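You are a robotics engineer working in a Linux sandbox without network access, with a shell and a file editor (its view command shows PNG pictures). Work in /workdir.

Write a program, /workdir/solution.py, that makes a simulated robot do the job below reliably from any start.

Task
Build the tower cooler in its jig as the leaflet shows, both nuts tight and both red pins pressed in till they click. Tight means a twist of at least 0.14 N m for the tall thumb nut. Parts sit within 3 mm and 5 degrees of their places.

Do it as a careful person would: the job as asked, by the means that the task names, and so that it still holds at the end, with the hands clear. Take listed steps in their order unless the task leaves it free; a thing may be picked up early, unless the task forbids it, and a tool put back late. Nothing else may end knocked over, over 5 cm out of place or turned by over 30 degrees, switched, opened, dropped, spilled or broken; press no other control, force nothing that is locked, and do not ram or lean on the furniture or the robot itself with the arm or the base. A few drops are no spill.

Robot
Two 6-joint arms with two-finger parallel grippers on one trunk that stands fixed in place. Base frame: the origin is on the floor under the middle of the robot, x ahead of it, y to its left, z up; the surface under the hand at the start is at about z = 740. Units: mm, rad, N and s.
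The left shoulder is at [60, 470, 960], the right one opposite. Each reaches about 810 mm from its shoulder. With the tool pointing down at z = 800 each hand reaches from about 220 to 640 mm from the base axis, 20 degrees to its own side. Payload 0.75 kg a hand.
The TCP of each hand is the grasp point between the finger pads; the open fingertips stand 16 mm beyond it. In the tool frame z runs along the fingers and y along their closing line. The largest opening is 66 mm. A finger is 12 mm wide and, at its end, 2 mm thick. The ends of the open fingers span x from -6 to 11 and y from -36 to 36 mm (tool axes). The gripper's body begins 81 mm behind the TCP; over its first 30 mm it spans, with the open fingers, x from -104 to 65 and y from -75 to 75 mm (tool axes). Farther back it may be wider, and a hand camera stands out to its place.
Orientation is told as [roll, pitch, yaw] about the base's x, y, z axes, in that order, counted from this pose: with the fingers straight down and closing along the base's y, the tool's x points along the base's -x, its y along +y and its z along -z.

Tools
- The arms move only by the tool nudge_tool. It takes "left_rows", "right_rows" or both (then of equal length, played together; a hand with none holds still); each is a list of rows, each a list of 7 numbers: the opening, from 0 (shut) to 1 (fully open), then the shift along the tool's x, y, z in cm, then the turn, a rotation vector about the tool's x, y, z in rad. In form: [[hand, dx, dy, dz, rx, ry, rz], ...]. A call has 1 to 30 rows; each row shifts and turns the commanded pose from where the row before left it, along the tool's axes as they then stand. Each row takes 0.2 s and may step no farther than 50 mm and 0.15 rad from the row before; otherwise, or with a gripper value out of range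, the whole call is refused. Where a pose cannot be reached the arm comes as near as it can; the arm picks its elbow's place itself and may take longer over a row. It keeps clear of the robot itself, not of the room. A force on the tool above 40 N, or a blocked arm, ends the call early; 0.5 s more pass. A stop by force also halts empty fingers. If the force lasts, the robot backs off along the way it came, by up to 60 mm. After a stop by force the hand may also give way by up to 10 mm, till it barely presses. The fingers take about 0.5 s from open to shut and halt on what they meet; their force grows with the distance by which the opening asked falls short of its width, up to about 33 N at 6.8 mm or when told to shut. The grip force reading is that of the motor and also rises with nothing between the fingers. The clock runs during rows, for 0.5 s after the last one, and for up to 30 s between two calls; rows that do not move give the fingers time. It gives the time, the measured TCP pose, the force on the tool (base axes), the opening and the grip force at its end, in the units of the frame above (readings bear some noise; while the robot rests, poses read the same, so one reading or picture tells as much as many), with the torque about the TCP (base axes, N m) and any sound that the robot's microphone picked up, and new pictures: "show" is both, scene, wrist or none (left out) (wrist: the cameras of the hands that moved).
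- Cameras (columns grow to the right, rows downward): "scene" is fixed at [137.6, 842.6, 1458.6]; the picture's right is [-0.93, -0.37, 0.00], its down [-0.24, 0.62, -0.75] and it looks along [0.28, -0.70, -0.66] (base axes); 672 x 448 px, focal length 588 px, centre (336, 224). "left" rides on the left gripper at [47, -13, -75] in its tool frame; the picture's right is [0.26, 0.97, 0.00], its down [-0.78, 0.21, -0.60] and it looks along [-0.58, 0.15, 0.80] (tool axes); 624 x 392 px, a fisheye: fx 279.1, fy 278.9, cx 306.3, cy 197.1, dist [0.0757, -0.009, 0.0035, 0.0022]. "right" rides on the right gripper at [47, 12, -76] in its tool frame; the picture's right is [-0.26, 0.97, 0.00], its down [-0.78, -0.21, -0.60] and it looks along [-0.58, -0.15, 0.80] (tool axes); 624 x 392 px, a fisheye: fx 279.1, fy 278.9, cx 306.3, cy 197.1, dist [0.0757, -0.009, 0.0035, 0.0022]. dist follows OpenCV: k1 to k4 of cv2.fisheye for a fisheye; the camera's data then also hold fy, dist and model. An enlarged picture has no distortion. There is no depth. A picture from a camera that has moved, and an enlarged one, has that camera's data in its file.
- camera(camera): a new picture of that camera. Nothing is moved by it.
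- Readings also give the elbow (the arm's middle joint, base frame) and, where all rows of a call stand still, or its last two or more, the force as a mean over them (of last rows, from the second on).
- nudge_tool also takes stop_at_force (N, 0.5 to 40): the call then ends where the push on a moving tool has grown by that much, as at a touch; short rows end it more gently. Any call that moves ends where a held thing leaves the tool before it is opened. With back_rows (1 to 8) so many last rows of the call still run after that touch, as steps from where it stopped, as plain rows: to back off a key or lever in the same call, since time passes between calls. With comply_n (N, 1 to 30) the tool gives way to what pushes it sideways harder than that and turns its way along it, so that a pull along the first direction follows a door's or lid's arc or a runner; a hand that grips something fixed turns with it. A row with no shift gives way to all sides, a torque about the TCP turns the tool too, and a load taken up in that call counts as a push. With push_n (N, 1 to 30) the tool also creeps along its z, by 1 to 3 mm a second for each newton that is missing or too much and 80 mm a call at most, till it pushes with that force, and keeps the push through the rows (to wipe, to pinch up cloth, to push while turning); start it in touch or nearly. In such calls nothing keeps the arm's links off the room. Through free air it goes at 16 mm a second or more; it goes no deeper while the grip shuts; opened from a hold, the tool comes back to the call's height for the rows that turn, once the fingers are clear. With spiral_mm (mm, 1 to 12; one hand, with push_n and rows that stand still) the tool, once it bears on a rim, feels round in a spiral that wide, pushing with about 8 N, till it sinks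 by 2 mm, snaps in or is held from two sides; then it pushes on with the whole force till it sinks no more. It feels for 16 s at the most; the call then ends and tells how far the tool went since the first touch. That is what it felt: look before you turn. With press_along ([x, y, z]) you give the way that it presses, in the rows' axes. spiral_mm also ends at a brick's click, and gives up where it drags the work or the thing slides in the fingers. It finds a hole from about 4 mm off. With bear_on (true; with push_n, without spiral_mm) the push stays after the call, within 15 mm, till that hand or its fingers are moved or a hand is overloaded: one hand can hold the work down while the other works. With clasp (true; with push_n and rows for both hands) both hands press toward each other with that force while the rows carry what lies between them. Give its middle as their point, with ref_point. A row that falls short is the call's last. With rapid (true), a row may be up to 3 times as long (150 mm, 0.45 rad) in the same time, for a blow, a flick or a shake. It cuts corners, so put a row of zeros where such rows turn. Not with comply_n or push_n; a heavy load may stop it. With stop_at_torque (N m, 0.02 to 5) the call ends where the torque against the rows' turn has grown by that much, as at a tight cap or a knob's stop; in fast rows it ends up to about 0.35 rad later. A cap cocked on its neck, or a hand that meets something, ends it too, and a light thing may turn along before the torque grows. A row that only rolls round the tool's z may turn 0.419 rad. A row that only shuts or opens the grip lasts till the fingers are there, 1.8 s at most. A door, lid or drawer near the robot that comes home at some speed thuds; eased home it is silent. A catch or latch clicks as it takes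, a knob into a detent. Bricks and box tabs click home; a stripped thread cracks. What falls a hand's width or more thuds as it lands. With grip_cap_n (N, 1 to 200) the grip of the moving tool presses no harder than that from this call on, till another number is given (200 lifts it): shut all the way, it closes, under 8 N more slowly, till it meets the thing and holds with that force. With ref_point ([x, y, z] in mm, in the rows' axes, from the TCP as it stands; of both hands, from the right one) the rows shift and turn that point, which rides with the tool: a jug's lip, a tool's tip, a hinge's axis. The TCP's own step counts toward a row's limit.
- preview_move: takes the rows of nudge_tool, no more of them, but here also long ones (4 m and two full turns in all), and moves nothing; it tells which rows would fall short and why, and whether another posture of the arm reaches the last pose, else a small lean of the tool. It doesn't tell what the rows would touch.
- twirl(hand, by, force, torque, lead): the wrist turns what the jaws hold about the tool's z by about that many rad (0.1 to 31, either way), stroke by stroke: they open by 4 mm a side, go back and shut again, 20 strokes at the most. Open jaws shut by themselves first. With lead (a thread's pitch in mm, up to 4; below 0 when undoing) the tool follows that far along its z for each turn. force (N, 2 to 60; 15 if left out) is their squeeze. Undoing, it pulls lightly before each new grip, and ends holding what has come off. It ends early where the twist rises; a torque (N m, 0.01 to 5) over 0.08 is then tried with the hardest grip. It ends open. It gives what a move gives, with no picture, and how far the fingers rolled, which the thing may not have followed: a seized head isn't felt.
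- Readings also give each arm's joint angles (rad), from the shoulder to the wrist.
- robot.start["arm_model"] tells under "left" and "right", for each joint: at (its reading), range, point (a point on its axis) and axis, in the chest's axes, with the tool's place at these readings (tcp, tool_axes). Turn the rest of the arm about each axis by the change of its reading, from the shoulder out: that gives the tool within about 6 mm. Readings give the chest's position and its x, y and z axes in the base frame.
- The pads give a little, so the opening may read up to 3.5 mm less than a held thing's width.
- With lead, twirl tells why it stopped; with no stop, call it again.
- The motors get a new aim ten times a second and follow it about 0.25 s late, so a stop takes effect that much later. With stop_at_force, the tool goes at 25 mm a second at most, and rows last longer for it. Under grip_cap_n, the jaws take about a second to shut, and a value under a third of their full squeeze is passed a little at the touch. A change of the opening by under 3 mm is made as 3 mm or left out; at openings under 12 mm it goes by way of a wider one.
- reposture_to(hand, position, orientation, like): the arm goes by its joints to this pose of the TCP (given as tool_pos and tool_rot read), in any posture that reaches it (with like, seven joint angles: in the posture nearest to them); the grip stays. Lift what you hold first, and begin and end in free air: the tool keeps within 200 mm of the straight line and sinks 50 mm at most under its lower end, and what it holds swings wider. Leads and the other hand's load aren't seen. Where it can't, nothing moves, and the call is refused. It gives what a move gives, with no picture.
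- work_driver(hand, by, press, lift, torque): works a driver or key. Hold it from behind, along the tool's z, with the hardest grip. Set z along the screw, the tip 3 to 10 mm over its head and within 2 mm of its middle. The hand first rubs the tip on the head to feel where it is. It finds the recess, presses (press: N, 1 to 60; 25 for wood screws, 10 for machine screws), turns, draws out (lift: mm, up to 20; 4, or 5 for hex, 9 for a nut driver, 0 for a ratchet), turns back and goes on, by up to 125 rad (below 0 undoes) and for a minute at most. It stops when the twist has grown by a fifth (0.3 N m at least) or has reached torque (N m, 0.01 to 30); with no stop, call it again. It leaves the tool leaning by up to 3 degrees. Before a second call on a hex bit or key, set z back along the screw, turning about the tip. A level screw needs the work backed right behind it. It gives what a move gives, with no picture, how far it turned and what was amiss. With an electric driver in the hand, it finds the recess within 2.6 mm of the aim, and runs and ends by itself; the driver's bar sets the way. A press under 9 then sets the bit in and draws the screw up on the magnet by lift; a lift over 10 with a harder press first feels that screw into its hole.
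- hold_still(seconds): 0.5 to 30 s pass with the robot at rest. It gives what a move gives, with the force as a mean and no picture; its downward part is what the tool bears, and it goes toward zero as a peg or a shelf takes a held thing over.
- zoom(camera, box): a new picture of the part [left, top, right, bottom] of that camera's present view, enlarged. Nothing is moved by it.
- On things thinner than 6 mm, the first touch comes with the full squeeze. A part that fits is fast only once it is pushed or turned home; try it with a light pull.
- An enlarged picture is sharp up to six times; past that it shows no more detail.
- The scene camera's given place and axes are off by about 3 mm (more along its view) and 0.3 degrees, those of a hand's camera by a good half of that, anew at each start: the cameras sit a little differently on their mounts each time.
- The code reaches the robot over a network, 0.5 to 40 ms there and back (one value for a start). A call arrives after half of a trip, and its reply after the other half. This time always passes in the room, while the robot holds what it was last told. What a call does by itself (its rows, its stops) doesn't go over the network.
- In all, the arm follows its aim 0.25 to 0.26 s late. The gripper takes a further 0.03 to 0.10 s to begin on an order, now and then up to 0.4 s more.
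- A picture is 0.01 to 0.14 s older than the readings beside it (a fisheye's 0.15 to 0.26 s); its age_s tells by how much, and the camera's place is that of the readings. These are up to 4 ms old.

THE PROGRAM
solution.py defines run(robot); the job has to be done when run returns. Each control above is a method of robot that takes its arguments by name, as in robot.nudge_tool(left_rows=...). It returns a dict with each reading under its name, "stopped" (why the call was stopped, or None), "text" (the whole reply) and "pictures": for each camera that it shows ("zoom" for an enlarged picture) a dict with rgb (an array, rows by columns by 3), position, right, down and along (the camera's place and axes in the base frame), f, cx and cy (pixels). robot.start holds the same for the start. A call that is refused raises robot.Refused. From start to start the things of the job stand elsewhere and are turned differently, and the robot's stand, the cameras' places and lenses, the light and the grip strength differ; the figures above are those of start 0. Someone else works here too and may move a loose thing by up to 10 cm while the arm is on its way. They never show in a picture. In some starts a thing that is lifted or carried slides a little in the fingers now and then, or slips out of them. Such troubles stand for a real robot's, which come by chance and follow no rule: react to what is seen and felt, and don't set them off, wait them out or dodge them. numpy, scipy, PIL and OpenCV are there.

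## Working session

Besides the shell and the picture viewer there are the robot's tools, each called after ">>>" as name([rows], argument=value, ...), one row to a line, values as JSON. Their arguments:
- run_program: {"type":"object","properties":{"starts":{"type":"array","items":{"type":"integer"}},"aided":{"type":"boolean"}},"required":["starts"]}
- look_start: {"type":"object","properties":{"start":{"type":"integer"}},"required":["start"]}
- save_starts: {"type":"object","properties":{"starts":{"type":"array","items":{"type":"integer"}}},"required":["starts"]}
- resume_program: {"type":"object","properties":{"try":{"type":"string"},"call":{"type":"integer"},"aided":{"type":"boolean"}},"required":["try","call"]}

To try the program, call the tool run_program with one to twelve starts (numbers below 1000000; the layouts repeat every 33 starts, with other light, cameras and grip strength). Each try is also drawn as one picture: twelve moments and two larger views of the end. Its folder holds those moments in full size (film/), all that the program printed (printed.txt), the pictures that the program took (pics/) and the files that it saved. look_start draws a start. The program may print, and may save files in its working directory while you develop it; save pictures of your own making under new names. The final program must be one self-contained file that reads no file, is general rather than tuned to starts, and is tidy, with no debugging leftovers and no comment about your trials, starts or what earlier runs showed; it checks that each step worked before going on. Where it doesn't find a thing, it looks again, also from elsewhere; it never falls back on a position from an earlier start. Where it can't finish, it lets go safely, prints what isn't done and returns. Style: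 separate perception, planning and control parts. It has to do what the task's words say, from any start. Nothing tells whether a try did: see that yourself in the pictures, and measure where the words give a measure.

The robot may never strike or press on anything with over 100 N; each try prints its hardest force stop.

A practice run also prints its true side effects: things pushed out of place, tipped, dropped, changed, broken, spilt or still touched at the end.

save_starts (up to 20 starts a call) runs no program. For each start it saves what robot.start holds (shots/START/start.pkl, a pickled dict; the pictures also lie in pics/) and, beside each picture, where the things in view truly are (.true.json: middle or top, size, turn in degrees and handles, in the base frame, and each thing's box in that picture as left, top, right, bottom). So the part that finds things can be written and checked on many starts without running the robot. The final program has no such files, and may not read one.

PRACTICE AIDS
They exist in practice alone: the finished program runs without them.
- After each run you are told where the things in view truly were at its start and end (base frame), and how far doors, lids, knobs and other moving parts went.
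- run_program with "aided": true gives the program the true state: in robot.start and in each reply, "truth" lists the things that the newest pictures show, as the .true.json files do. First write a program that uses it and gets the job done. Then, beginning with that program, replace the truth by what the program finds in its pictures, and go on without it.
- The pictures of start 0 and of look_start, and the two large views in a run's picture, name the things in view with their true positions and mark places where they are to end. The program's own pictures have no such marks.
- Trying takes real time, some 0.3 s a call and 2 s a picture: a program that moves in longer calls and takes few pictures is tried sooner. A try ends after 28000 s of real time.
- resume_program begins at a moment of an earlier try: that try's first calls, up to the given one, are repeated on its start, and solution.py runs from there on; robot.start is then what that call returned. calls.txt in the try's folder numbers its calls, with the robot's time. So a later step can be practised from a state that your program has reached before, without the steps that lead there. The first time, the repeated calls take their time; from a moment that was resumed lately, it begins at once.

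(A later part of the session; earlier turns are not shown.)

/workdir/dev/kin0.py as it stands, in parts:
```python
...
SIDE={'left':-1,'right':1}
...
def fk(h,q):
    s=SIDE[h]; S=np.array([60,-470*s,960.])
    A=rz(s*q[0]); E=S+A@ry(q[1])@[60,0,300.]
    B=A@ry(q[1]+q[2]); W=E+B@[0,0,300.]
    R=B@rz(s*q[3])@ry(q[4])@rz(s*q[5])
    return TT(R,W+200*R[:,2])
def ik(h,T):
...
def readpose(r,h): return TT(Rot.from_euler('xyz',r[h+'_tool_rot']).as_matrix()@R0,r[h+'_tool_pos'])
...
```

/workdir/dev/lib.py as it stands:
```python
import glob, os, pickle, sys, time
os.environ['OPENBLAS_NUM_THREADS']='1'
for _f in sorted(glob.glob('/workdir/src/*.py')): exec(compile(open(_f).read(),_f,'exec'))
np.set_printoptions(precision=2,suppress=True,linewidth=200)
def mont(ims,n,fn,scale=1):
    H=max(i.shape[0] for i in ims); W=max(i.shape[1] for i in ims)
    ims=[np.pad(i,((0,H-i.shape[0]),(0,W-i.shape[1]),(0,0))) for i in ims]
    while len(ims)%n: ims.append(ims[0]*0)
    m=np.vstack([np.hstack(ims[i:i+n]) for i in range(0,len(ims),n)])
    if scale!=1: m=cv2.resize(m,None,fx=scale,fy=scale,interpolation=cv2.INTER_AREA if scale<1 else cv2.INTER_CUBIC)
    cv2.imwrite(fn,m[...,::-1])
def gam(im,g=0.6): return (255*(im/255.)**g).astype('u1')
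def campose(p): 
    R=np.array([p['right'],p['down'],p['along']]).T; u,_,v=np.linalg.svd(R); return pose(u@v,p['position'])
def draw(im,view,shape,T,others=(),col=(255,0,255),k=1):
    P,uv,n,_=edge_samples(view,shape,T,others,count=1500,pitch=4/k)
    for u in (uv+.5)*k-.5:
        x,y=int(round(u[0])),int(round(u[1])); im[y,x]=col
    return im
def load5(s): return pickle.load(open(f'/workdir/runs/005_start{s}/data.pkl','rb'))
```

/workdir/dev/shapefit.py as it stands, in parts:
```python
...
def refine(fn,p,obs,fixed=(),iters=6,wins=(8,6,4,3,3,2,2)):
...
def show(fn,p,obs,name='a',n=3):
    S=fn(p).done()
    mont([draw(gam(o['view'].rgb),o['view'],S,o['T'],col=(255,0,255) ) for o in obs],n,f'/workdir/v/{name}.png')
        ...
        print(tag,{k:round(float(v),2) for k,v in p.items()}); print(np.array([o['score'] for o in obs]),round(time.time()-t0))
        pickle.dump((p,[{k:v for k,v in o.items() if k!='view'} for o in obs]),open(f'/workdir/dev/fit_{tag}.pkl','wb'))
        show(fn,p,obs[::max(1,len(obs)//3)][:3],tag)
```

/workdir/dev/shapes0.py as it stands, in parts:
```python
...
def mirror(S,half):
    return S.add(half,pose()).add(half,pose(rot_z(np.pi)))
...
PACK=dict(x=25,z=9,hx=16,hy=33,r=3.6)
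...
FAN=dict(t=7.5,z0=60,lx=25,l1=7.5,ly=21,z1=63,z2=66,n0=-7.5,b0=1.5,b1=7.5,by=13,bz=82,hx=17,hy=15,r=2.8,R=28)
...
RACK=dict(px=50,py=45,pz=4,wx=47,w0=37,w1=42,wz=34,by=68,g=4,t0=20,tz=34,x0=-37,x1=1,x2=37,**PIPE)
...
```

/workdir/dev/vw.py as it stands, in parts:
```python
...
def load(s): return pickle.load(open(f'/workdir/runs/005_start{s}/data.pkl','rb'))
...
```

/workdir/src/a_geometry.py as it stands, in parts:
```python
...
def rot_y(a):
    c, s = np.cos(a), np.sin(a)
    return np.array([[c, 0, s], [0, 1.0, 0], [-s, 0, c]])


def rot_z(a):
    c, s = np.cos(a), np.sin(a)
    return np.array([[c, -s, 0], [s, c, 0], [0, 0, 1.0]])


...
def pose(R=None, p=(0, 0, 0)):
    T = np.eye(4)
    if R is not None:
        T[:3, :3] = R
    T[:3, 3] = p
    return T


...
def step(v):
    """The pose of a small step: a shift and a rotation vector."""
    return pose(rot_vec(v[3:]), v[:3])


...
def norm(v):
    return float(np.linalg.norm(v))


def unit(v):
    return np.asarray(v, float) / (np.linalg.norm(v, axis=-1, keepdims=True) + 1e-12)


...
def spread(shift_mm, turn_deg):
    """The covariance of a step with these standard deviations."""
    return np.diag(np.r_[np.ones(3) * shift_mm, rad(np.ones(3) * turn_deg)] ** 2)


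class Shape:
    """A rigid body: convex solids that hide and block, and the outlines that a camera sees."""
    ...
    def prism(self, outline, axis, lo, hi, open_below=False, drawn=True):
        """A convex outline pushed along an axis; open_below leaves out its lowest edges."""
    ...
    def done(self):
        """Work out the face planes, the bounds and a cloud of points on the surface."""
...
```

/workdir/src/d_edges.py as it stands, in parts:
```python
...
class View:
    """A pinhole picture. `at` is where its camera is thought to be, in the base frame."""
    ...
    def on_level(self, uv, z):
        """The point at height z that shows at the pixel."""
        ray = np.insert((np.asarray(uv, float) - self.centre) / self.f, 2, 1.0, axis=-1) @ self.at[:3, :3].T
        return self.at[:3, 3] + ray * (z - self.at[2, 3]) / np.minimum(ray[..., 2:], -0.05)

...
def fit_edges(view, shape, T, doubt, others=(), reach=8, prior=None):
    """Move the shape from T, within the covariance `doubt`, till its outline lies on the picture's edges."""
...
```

View /workdir/v/a.png

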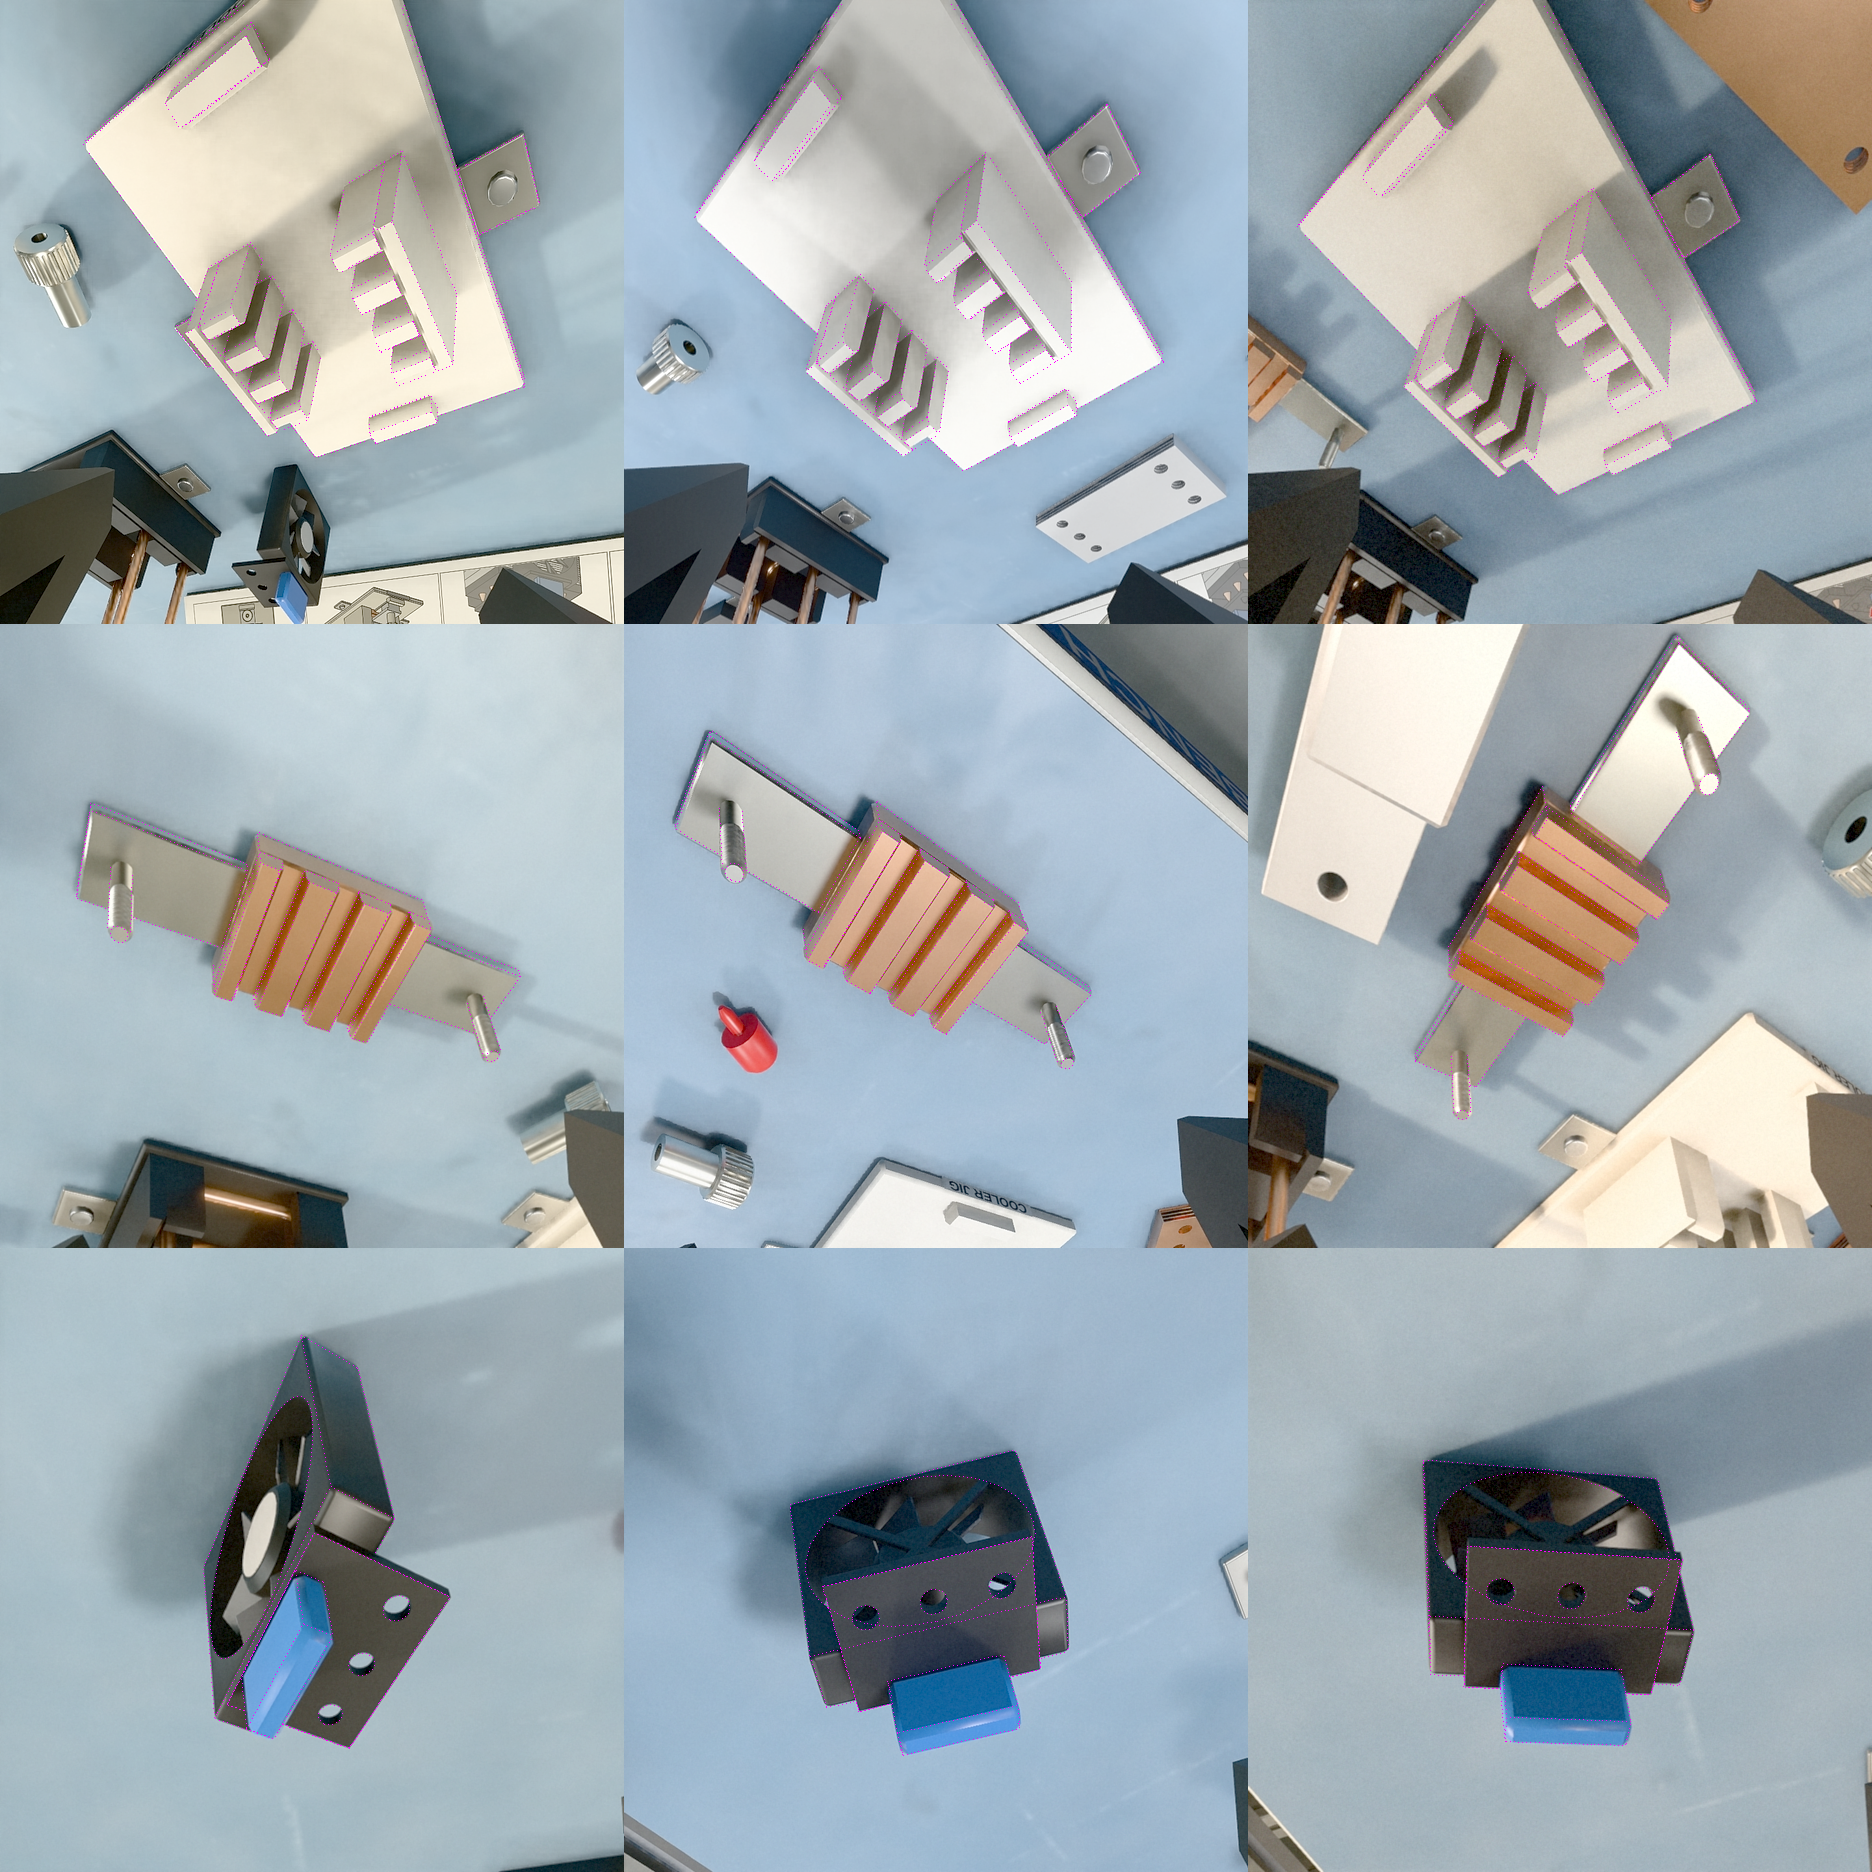

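```bash
cd /workdir/dev; cat > kinfit.py <<'EOF'
from lib import *
import kin0
from scipy.optimize import least_squares
O=[]
for tag in 'jig cu al cover base bridge fan rack block'.split():
    p,obs=pickle.load(open(f'fit_{tag}.pkl','rb'))
    for o in obs:
        if o['score']>.5 and tag not in('rack','block','cu'): o['tag']=tag; O.append(o)
for s in (0,1,7):
  S0,P0,D=load5(s)
  for h in ('left','right'):
    L=[o for o in O if o['s']==s and o['h']==h]
    mount=inv(kin0.readpose(S0,h))@campose(P0[h])
    tags=sorted({o['tag'] for o in L})
    for o in L:
        o['C']=campose(D[o['i']][3]); o['q']=np.delete(o['r'][h+'_joint angles'],2); o['tool']=o['C']@inv(mount)
        o['q']=kin0.ik(h,o['tool']) if kin0.ik(h,o['tool']) is not None else o['q']
        W=o['C']@o['T']; o['W']=W
    if s==0:
        print(h,mount)
        for o in L: print(o['tag'],o['W'][:3,3],np.degrees(Rotation.from_matrix(o['W'][:3,:3]).as_euler('xyz')),o['q'])
    x0=[]
    for t in tags:
        W=[o['W'] for o in L if o['tag']==t][0]; x0+=[W[0,3],W[1,3],np.arctan2(W[1,0],W[0,0])]
    def grav(q):
        # gravity torque shapes
        a=q[1]; b=q[1]+q[2]; T=kin0.fk(h,q); sgn=kin0.SIDE[h]
        A=rot_z(sgn*q[0]); B=A@rot_y(b); Cc=B@rot_z(sgn*q[3]); z=T[:3,2]
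        tq=np.cross(z,[0,0,-1.])
        return np.array([np.sin(a+.2),np.sin(b),np.sin(b),tq@B[:,2]*sgn,tq@Cc[:,1],np.cross(-T[:3,0],[0,0,-1.])@z*sgn])
    for name,nm in (('offs',0),('offs+mount',1),('+grav',2)):
        def res(x):
            r=[]
            for o in L:
                k=tags.index(o['tag']); a=x[18+3*k:21+3*k]; W=pose(rot_z(a[2]),(a[0],a[1],740+(o['tag']=='jig')))
                g=grav(o['q']); dq=x[:6]+(nm>1)*np.r_[0,x[12]*g[0]+x[13]*g[1],x[14]*g[2],x[15]*g[3],x[16]*g[4],x[17]*g[5]]
                C=kin0.fk(h,o['q']+dq)@mount@step(x[6:12]*(nm>0))
                tl=C@inv(mount)
                e=gap(tl,W@inv(o['T'])@inv(mount)); e=np.r_[gap(W,C@o['T'])[:3],e[3:]]
                r+=list(e[:3])+list(np.degrees(e[3:])*2)
            return np.r_[r,x[:6]/.1,x[6:9]/2,x[9:12]/.005,x[12:18]/.05]
        sol=least_squares(res,np.r_[np.zeros(18),x0],loss='soft_l1'); r=sol.fun[:-18].reshape(-1,6)
        print(s,h,name,'rms',np.sqrt((r**2).mean(0))/[1,1,1,2,2,2],'off',np.degrees(sol.x[:6]),'mnt',sol.x[6:9],np.degrees(sol.x[9:12]),'g',np.degrees(sol.x[12:18]))
    print(tags,sol.x[18:].reshape(-1,3)[:,:2].ravel())
EOF
python3 kinfit.py
```

```text
left [[  0.26  -0.77  -0.58  46.78]
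 [  0.97   0.21   0.15 -12.47]
 [ -0.    -0.6    0.8  -75.17]
 [  0.     0.     0.     1.  ]]
jig [460.96  57.36 737.15] [ 1.78  0.09 -1.38] [ 0.8   0.27  1.71  0.    0.68 -0.  ]
jig [463.9   60.11 742.28] [ 1.97 -0.04 -0.59] [ 1.09  0.73  0.94 -0.5   1.45  1.53]
jig [457.7   55.37 739.36] [ 0.69  0.42 -1.88] [ 0.52  0.74  0.93  0.49  1.45 -1.54]
jig [455.75  53.04 737.  ] [ 0.99  0.26 -1.86] [0.54 0.34 1.72 0.49 0.81 2.04]
jig [464.39  59.19 742.02] [ 2.07  0.11 -0.57] [ 1.17  0.68  1.11 -0.51  1.36 -1.52]
al [363.03 173.59 736.93] [ 1.87 -0.23 -6.62] [ 0.78  0.02  2.3   0.01  0.36 -0.02]
al [368.05 176.37 742.35] [ 1.71 -0.63 -6.3 ] [ 1.13  0.31  1.86 -0.58  1.06  1.85]
cover [551.59 377.71 736.35] [1.21 0.89 0.27] [ 0.19  0.22  2.02 -0.    0.44 -0.01]
cover [553.56 382.68 741.36] [1.57 1.06 0.95] [ 0.48  0.51  1.51 -0.55  1.15  1.72]
cover [550.37 373.48 739.15] [-0.03  0.48 -0.3 ] [-0.1   0.51  1.51  0.54  1.16 -1.73]
0 left offs rms [0.29 0.45 0.38 0.31 0.27 0.07] off [ 0.   -0.08  0.09  0.51 -1.4   1.3 ] mnt [-0.  0.  0.] [-0. -0.  0.] g [ 0. -0. -0.  0. -0.  0.]
0 left offs+mount rms [0.17 0.24 0.22 0.29 0.19 0.06] off [-0.   -0.05  0.09  0.51 -1.38  1.42] mnt [-0.18  0.34 -0.42] [0.11 0.08 0.06] g [ 0. -0. -0.  0.  0.  0.]
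0 left +grav rms [0.16 0.21 0.19 0.27 0.17 0.06] off [ 0.   -0.29  0.49  0.51 -1.36  1.44] mnt [-0.19  0.17 -0.39] [0.1  0.08 0.06] g [-0.11  0.21 -0.29  0.16 -0.17  0.11]
['al', 'cover', 'jig'] [365.65 168.79 556.98 374.8  463.79  49.97]
right [[ -0.26  -0.78  -0.58  46.8 ]
 [  0.97  -0.2   -0.15  12.25]
 [  0.    -0.6    0.8  -74.7 ]
 [  0.     0.     0.     1.  ]]
jig [460.61  55.69 744.26] [ 0.92 -0.74  2.16] [ 0.91  0.52  1.31 -0.    0.83  0.  ]
jig [453.54  54.87 737.77] [0.15 0.79 2.53] [ 1.13  0.54  1.35 -0.42  0.93 -2.18]
jig [471.73  52.92 749.74] [ 1.65 -2.64  0.17] [ 0.54  0.46  1.59  0.9   0.85 -1.51]
jig [453.6   49.13 734.44] [-1.18  0.8   1.94] [ 1.29  0.46  1.61 -0.91  0.85  1.51]
base [ 385.53 -168.37  741.72] [  1.02   0.83 -84.49] [ 0.75 -0.04  2.25  0.01  0.46 -0.01]
base [ 389.46 -162.74  741.87] [  1.93   2.83 -85.23] [ 0.38  0.29  1.77  0.55  1.15 -1.81]
base [ 374.84 -170.97  732.67] [ -2.13   0.24 -84.17] [ 1.1   0.3   1.76 -0.55  1.15  1.8 ]
base [ 374.73 -169.41  733.96] [ -1.24   0.13 -84.26] [ 1.11  0.02  2.28 -0.66  0.66 -1.74]
bridge [ 260.42 -146.51  743.03] [ 0.33 -0.98 81.82] [ 1.01 -0.26  2.46  0.    0.47 -0.01]
bridge [ 265.45 -141.08  743.46] [-1.51 -2.8  81.39] [ 0.58  0.12  2.01  0.55  1.12 -1.9 ]
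bridge [ 249.78 -152.61  734.17] [ 2.08  0.44 82.67] [ 1.43  0.13  2.   -0.56  1.12  1.9 ]
bridge [ 249.88 -151.26  734.05] [ 1.99 -0.01 82.42] [ 1.47 -0.16  2.47 -0.68  0.7  -1.63]
fan [ 385.84 -413.2   737.27] [   1.      0.98 -120.92] [ 0.19 -0.49  2.55  0.    0.62 -0.  ]
fan [ 392.41 -411.4   738.43] [   2.2     2.66 -121.81] [-0.3  -0.04  2.13  0.53  1.19 -1.93]
fan [ 370.88 -413.22  728.96] [  -2.19   -0.09 -120.61] [ 0.68 -0.04  2.13 -0.53  1.18  1.92]
fan [ 371.64 -410.64  728.44] [  -1.38   -0.23 -120.65] [ 0.76 -0.38  2.56 -0.61  0.85 -1.63]
fan [ 382.9  -408.71  733.19] [   0.14    1.93 -120.56] [ 0.19  0.04  1.9  -0.01  1.2   0.  ]
0 right offs rms [0.96 0.92 2.09 0.36 0.35 0.25] off [ 0.    0.82 -1.37 -1.9   1.72  3.7 ] mnt [ 0. -0. -0.] [-0.  0. -0.] g [-0.  0.  0. -0. -0.  0.]
0 right offs+mount rms [0.41 0.62 1.72 0.33 0.31 0.16] off [-0.    0.75 -0.92 -1.86  1.59  3.58] mnt [ 0.31  1.54 -2.69] [ 0.13 -0.01 -0.01] g [0. 0. 0. 0. 0. 0.]
0 right +grav rms [0.44 0.6  1.34 0.33 0.32 0.16] off [-0.    2.13 -0.55 -1.88  1.63  3.6 ] mnt [ 0.17  1.5  -2.63] [ 0.15 -0.02 -0.01] g [ 0.54 -1.86 -0.41 -0.04  0.08  0.04]
['base', 'bridge', 'fan', 'jig'] [ 384.17 -176.33  261.53 -154.15  379.43 -420.64  463.     44.17]
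1 left offs rms [0.97 0.98 1.   0.48 0.32 0.17] off [ 0.   -0.29  0.58  0.   -0.49 -0.89] mnt [-0. -0.  0.] [ 0.  0. -0.] g [-0.  0.  0. -0. -0. -0.]
1 left offs+mount rms [0.15 0.16 0.89 0.38 0.26 0.15] off [-0.   -0.05  0.28  0.05 -0.4  -1.26] mnt [-0.66  0.36 -0.45] [-0.08 -0.17 -0.1 ] g [ 0.  0. -0. -0. -0.  0.]
1 left +grav rms [0.15 0.18 0.74 0.36 0.27 0.16] off [-0.   -0.94  0.55  0.08 -0.52 -1.33] mnt [-0.63  0.19 -0.25] [-0.08 -0.19 -0.11] g [ 0.4   0.34  0.15  0.11  0.08 -0.26]
['al', 'cover', 'jig'] [648.43 198.34 592.38 350.96 459.46 -98.87]
1 right offs rms [ 4.35  1.65  2.55  1.44  1.29 43.6 ] off [-0.   -0.2  -0.26  2.56  0.09  1.7 ] mnt [ 0. -0.  0.] [ 0.  0. -0.] g [-0. -0. -0. -0.  0.  0.]
1 right offs+mount rms [ 4.22  1.08  2.53  1.51  1.25 43.56] off [ 0.   -0.23  0.17  2.66 -0.11  1.59] mnt [ 1.06  1.13 -2.69] [ 0.   -0.09 -0.08] g [-0. -0.  0. -0. -0.  0.]
1 right +grav rms [ 3.87  0.99  2.18  1.47  1.24 43.55] off [-0.   -1.02  1.54  2.55 -0.01  1.59] mnt [ 0.65  0.73 -2.01] [-0.11 -0.07 -0.06] g [ 0.74 -0.16 -0.9   1.    0.68  0.25]
['base', 'bridge', 'fan', 'jig'] [ 283.88 -196.31  310.1  -363.5   473.13 -574.78  452.02  -97.42]
7 left offs rms [0.76 0.82 0.54 0.26 0.32 0.09] off [ 0.    0.3  -0.18 -0.08  2.31  2.34] mnt [-0.  0. -0.] [-0. -0.  0.] g [-0.  0. -0.  0. -0.  0.]
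7 left offs+mount rms [0.1  0.25 0.52 0.2  0.27 0.04] off [-0.    0.2  -0.17 -0.08  2.28  1.95] mnt [-0.78 -0.45  1.  ] [-0.01 -0.07 -0.04] g [-0.  0.  0.  0. -0.  0.]
7 left +grav rms [0.15 0.14 0.4  0.2  0.24 0.05] off [ 0.   -0.29  0.38 -0.06  2.24  1.97] mnt [-0.76 -0.68  1.09] [-0.01 -0.07 -0.04] g [-0.38  0.61 -0.32  0.14 -0.41  0.01]
['al', 'cover', 'jig'] [228.08  33.04 528.05 195.27 403.9    0.79]
7 right offs rms [ 4.87  1.88  5.15  2.01  1.   43.56] off [ 0.    0.55 -0.67 -1.27  1.08  1.62] mnt [-0. -0.  0.] [-0. -0. -0.] g [ 0. -0.  0.  0.  0. -0.]
7 right offs+mount rms [ 3.84  0.79  4.91  1.92  0.91 43.57] off [ 0.    1.04 -1.12 -1.34  1.03  0.97] mnt [1.57 2.2  0.61] [-0.03  0.31  0.15] g [-0.  0. -0.  0. -0. -0.]
7 right +grav rms [ 3.83  0.8   4.82  1.83  0.9  43.58] off [-0.    1.15 -0.42 -1.36  1.01  0.87] mnt [1.33 1.74 1.21] [-0.03  0.34  0.16] g [ 0.3  -0.38 -0.78 -0.09  0.35  0.16]
['base', 'bridge', 'fan', 'jig'] [ 343.2  -131.63  304.6  -194.56  373.15 -500.39  412.4    -3.34]
```

```bash
cd /workdir
cd dev; cat > m2.py <<'EOF'
from shapefit import *
import kin0
S0,P0,D=load5(0)
v=View(P0['scene'],campose(P0['scene']))
z=pickle.load(open('../runs/003_start0/zs.pkl','rb'))
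a,b=v.on_level((175.5,236),740),v.on_level((299,126),740); print(a,b,norm(b-a))
e=unit(b-a); ray=v.on_level((76,85),740)-v.at[:3,3]; t=((a-v.at[:3,3])@e)/(ray@e); top=v.at[:3,3]+t*ray; print(top-a,norm(top-a))
print('foot',v.on_level((100,203),740)-a)
def run(tag,fn,p,fixed,keep=.5):
    _,old=pickle.load(open(f'fit_{tag}.pkl','rb')); obs=[]
    for o in old:
        d=load5(o['s'])[2][o['i']] if False else DD[o['s']][o['i']]
        if o['score']>keep: obs.append({**o,'view':View(d[3],campose(d[3]))})
    for k in range(3):
        S=fn(p).done()
        for o in obs: f=fit_edges(o['view'],S,o['T'],spread(3,2),reach=12); o['T']=f.T; o['score']=f.score
        p=refine(fn,p,obs,fixed)
    print(tag,{k:round(float(v),2) for k,v in p.items()}); print(np.array([o['score'] for o in obs]))
    pickle.dump((p,[{k:v for k,v in o.items() if k!='view'} for o in obs]),open(f'/workdir/dev/fit_{tag}.pkl','wb'))
    show(fn,p,obs[::max(1,len(obs)//3)][:3],tag)
DD={s:load5(s)[2] for s in (0,1,7)}
def jig2(p):
    h=Shape()
    h.prism([(p['s0'],6),(p['s1'],6),(p['s1'],p['sz']),(p['s0']+p['sc'],p['sz']),(p['s0'],p['sz']-p['sd'])],1,-p['sy'],p['sy'])
    h.prism([(p['w0'],6),(p['w1'],6),(p['w1'],p['wz']),(p['w0']+p['wc'],p['wz']),(p['w0'],p['wz']-p['wd'])],0,-p['wx'],p['wx'])
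    c,d,z,g=p['tc'],p['td'],p['wz'],p['g']
    for a,b,ca,cb in [(-p['wx'],-16-g,0,c),(-16+g,-g,c,c),(g,16-g,c,c),(16+g,p['wx'],c,0)]:
        o=[(a,6),(b,6)]+([(b,z-d)] if cb else [])+[(b-cb,z),(a+ca,z)]+([(a,z-d)] if ca else [])
        h.prism(o,1,p['t0'],p['w0'])
    h.box(p['bx'],(p['py'],p['by']),(0,p['bz']))
    return mirror(Shape(),h).box(p['px'],p['py'],(p['p0'],p['p1']))
run('jig',jig2,dict(px=80,py=55,p0=.8,p1=5.4,s0=66.6,s1=76,sz=15,sc=2,sd=3.5,sy=16,w0=35.5,w1=42,wz=46,wc=1.7,wd=3,wx=27,tc=1.7,td=3,g=3.3,t0=20.5,bx=12,by=77,bz=1.5),('px',))
run('rack',rack,{**RACK,'y':32,'px':50,'py':45,'pz':4,'g':3.6,'b':12,'w0':36,'w1':42,'by':66,'tr':1},('x0','x2','pz'))
run('fan',fan,{**FAN,'z1':60.6,'z2':63.6,'ly':22,'lx':25.5,'hx':16.5,'b0':1,'by':14},('z0','z1','n0'),.6)
run('cu',pack,{**PACK,'hy':32,'r':3.4},('x',))
run('al',pack,{**PACK,'hy':32,'r':3.4},('x',))
EOF
python3 m2.py; cd ..;python3 -c "
import cv2,numpy as np
cv2.imwrite('v/a.png',np.vstack([cv2.imread(f'v/{t}.png') for t in ('rack','bridge')]))"
```

```text
[693.36 224.8  740.  ] [ 638.42 -193.94  740.  ] 422.3275171572623
[142.63 -18.71 263.23] 299.97456536657484
foot [187.22 -26.36   0.  ]
jig {'px': 80.0, 'py': 55.09, 'p0': -0.64, 'p1': 4.27, 's0': 66.15, 's1': 76.15, 'sz': 13.7, 'sc': 2.77, 'sd': 7.45, 'sy': 16.09, 'w0': 35.51, 'w1': 42.11, 'wz': 44.8, 'wc': 1.58, 'wd': 4.41, 'wx': 27.09, 'tc': 1.74, 'td': 2.94, 'g': 3.17, 't0': 20.5, 'bx': 11.6, 'by': 76.74, 'bz': 0.17}
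[0.69 0.72 0.75 0.7  0.7  0.63 0.71 0.65 0.72 0.72 0.68 0.71 0.74 0.72 0.71 0.79 0.72 0.76 0.72 0.71 0.74 0.7  0.71 0.61 0.64 0.72 0.71]
rack {'px': 49.75, 'py': 45.01, 'pz': 4.0, 'wx': 46.85, 'w0': 35.59, 'w1': 42.02, 'wz': 35.71, 'by': 66.7, 'g': 4.43, 't0': 20.5, 'tz': 35.67, 'x0': -37.0, 'x1': 1.01, 'x2': 37.0, 'z': 101.23, 'b': 11.16, 'y': 32.05, 'r': 2.69, 'top': 108.92, 'tr': 0.68}
[0.61 0.57 0.59 0.66 0.65 0.57 0.59 0.64 0.66 0.56 0.56 0.64]
fan {'t': 7.39, 'z0': 60.0, 'lx': 25.87, 'l1': 7.44, 'ly': 22.3, 'z1': 60.6, 'z2': 63.71, 'n0': -7.5, 'b0': 0.47, 'b1': 7.43, 'by': 13.99, 'bz': 81.37, 'hx': 16.55, 'hy': 15.2, 'r': 2.91, 'R': 28.22}
[0.67 0.65 0.74 0.77 0.75 0.73 0.65 0.69 0.76 0.67 0.59]
cu {'x': 25.0, 'z': 8.06, 'hx': 15.98, 'hy': 32.19, 'r': 3.19}
[0.84 0.85 0.73 0.83 0.86 0.83 0.59 0.79 0.82]
al {'x': 25.0, 'z': 8.32, 'hx': 15.97, 'hy': 31.96, 'r': 3.35}
[0.92 0.95 0.92 0.75 0.95]
```

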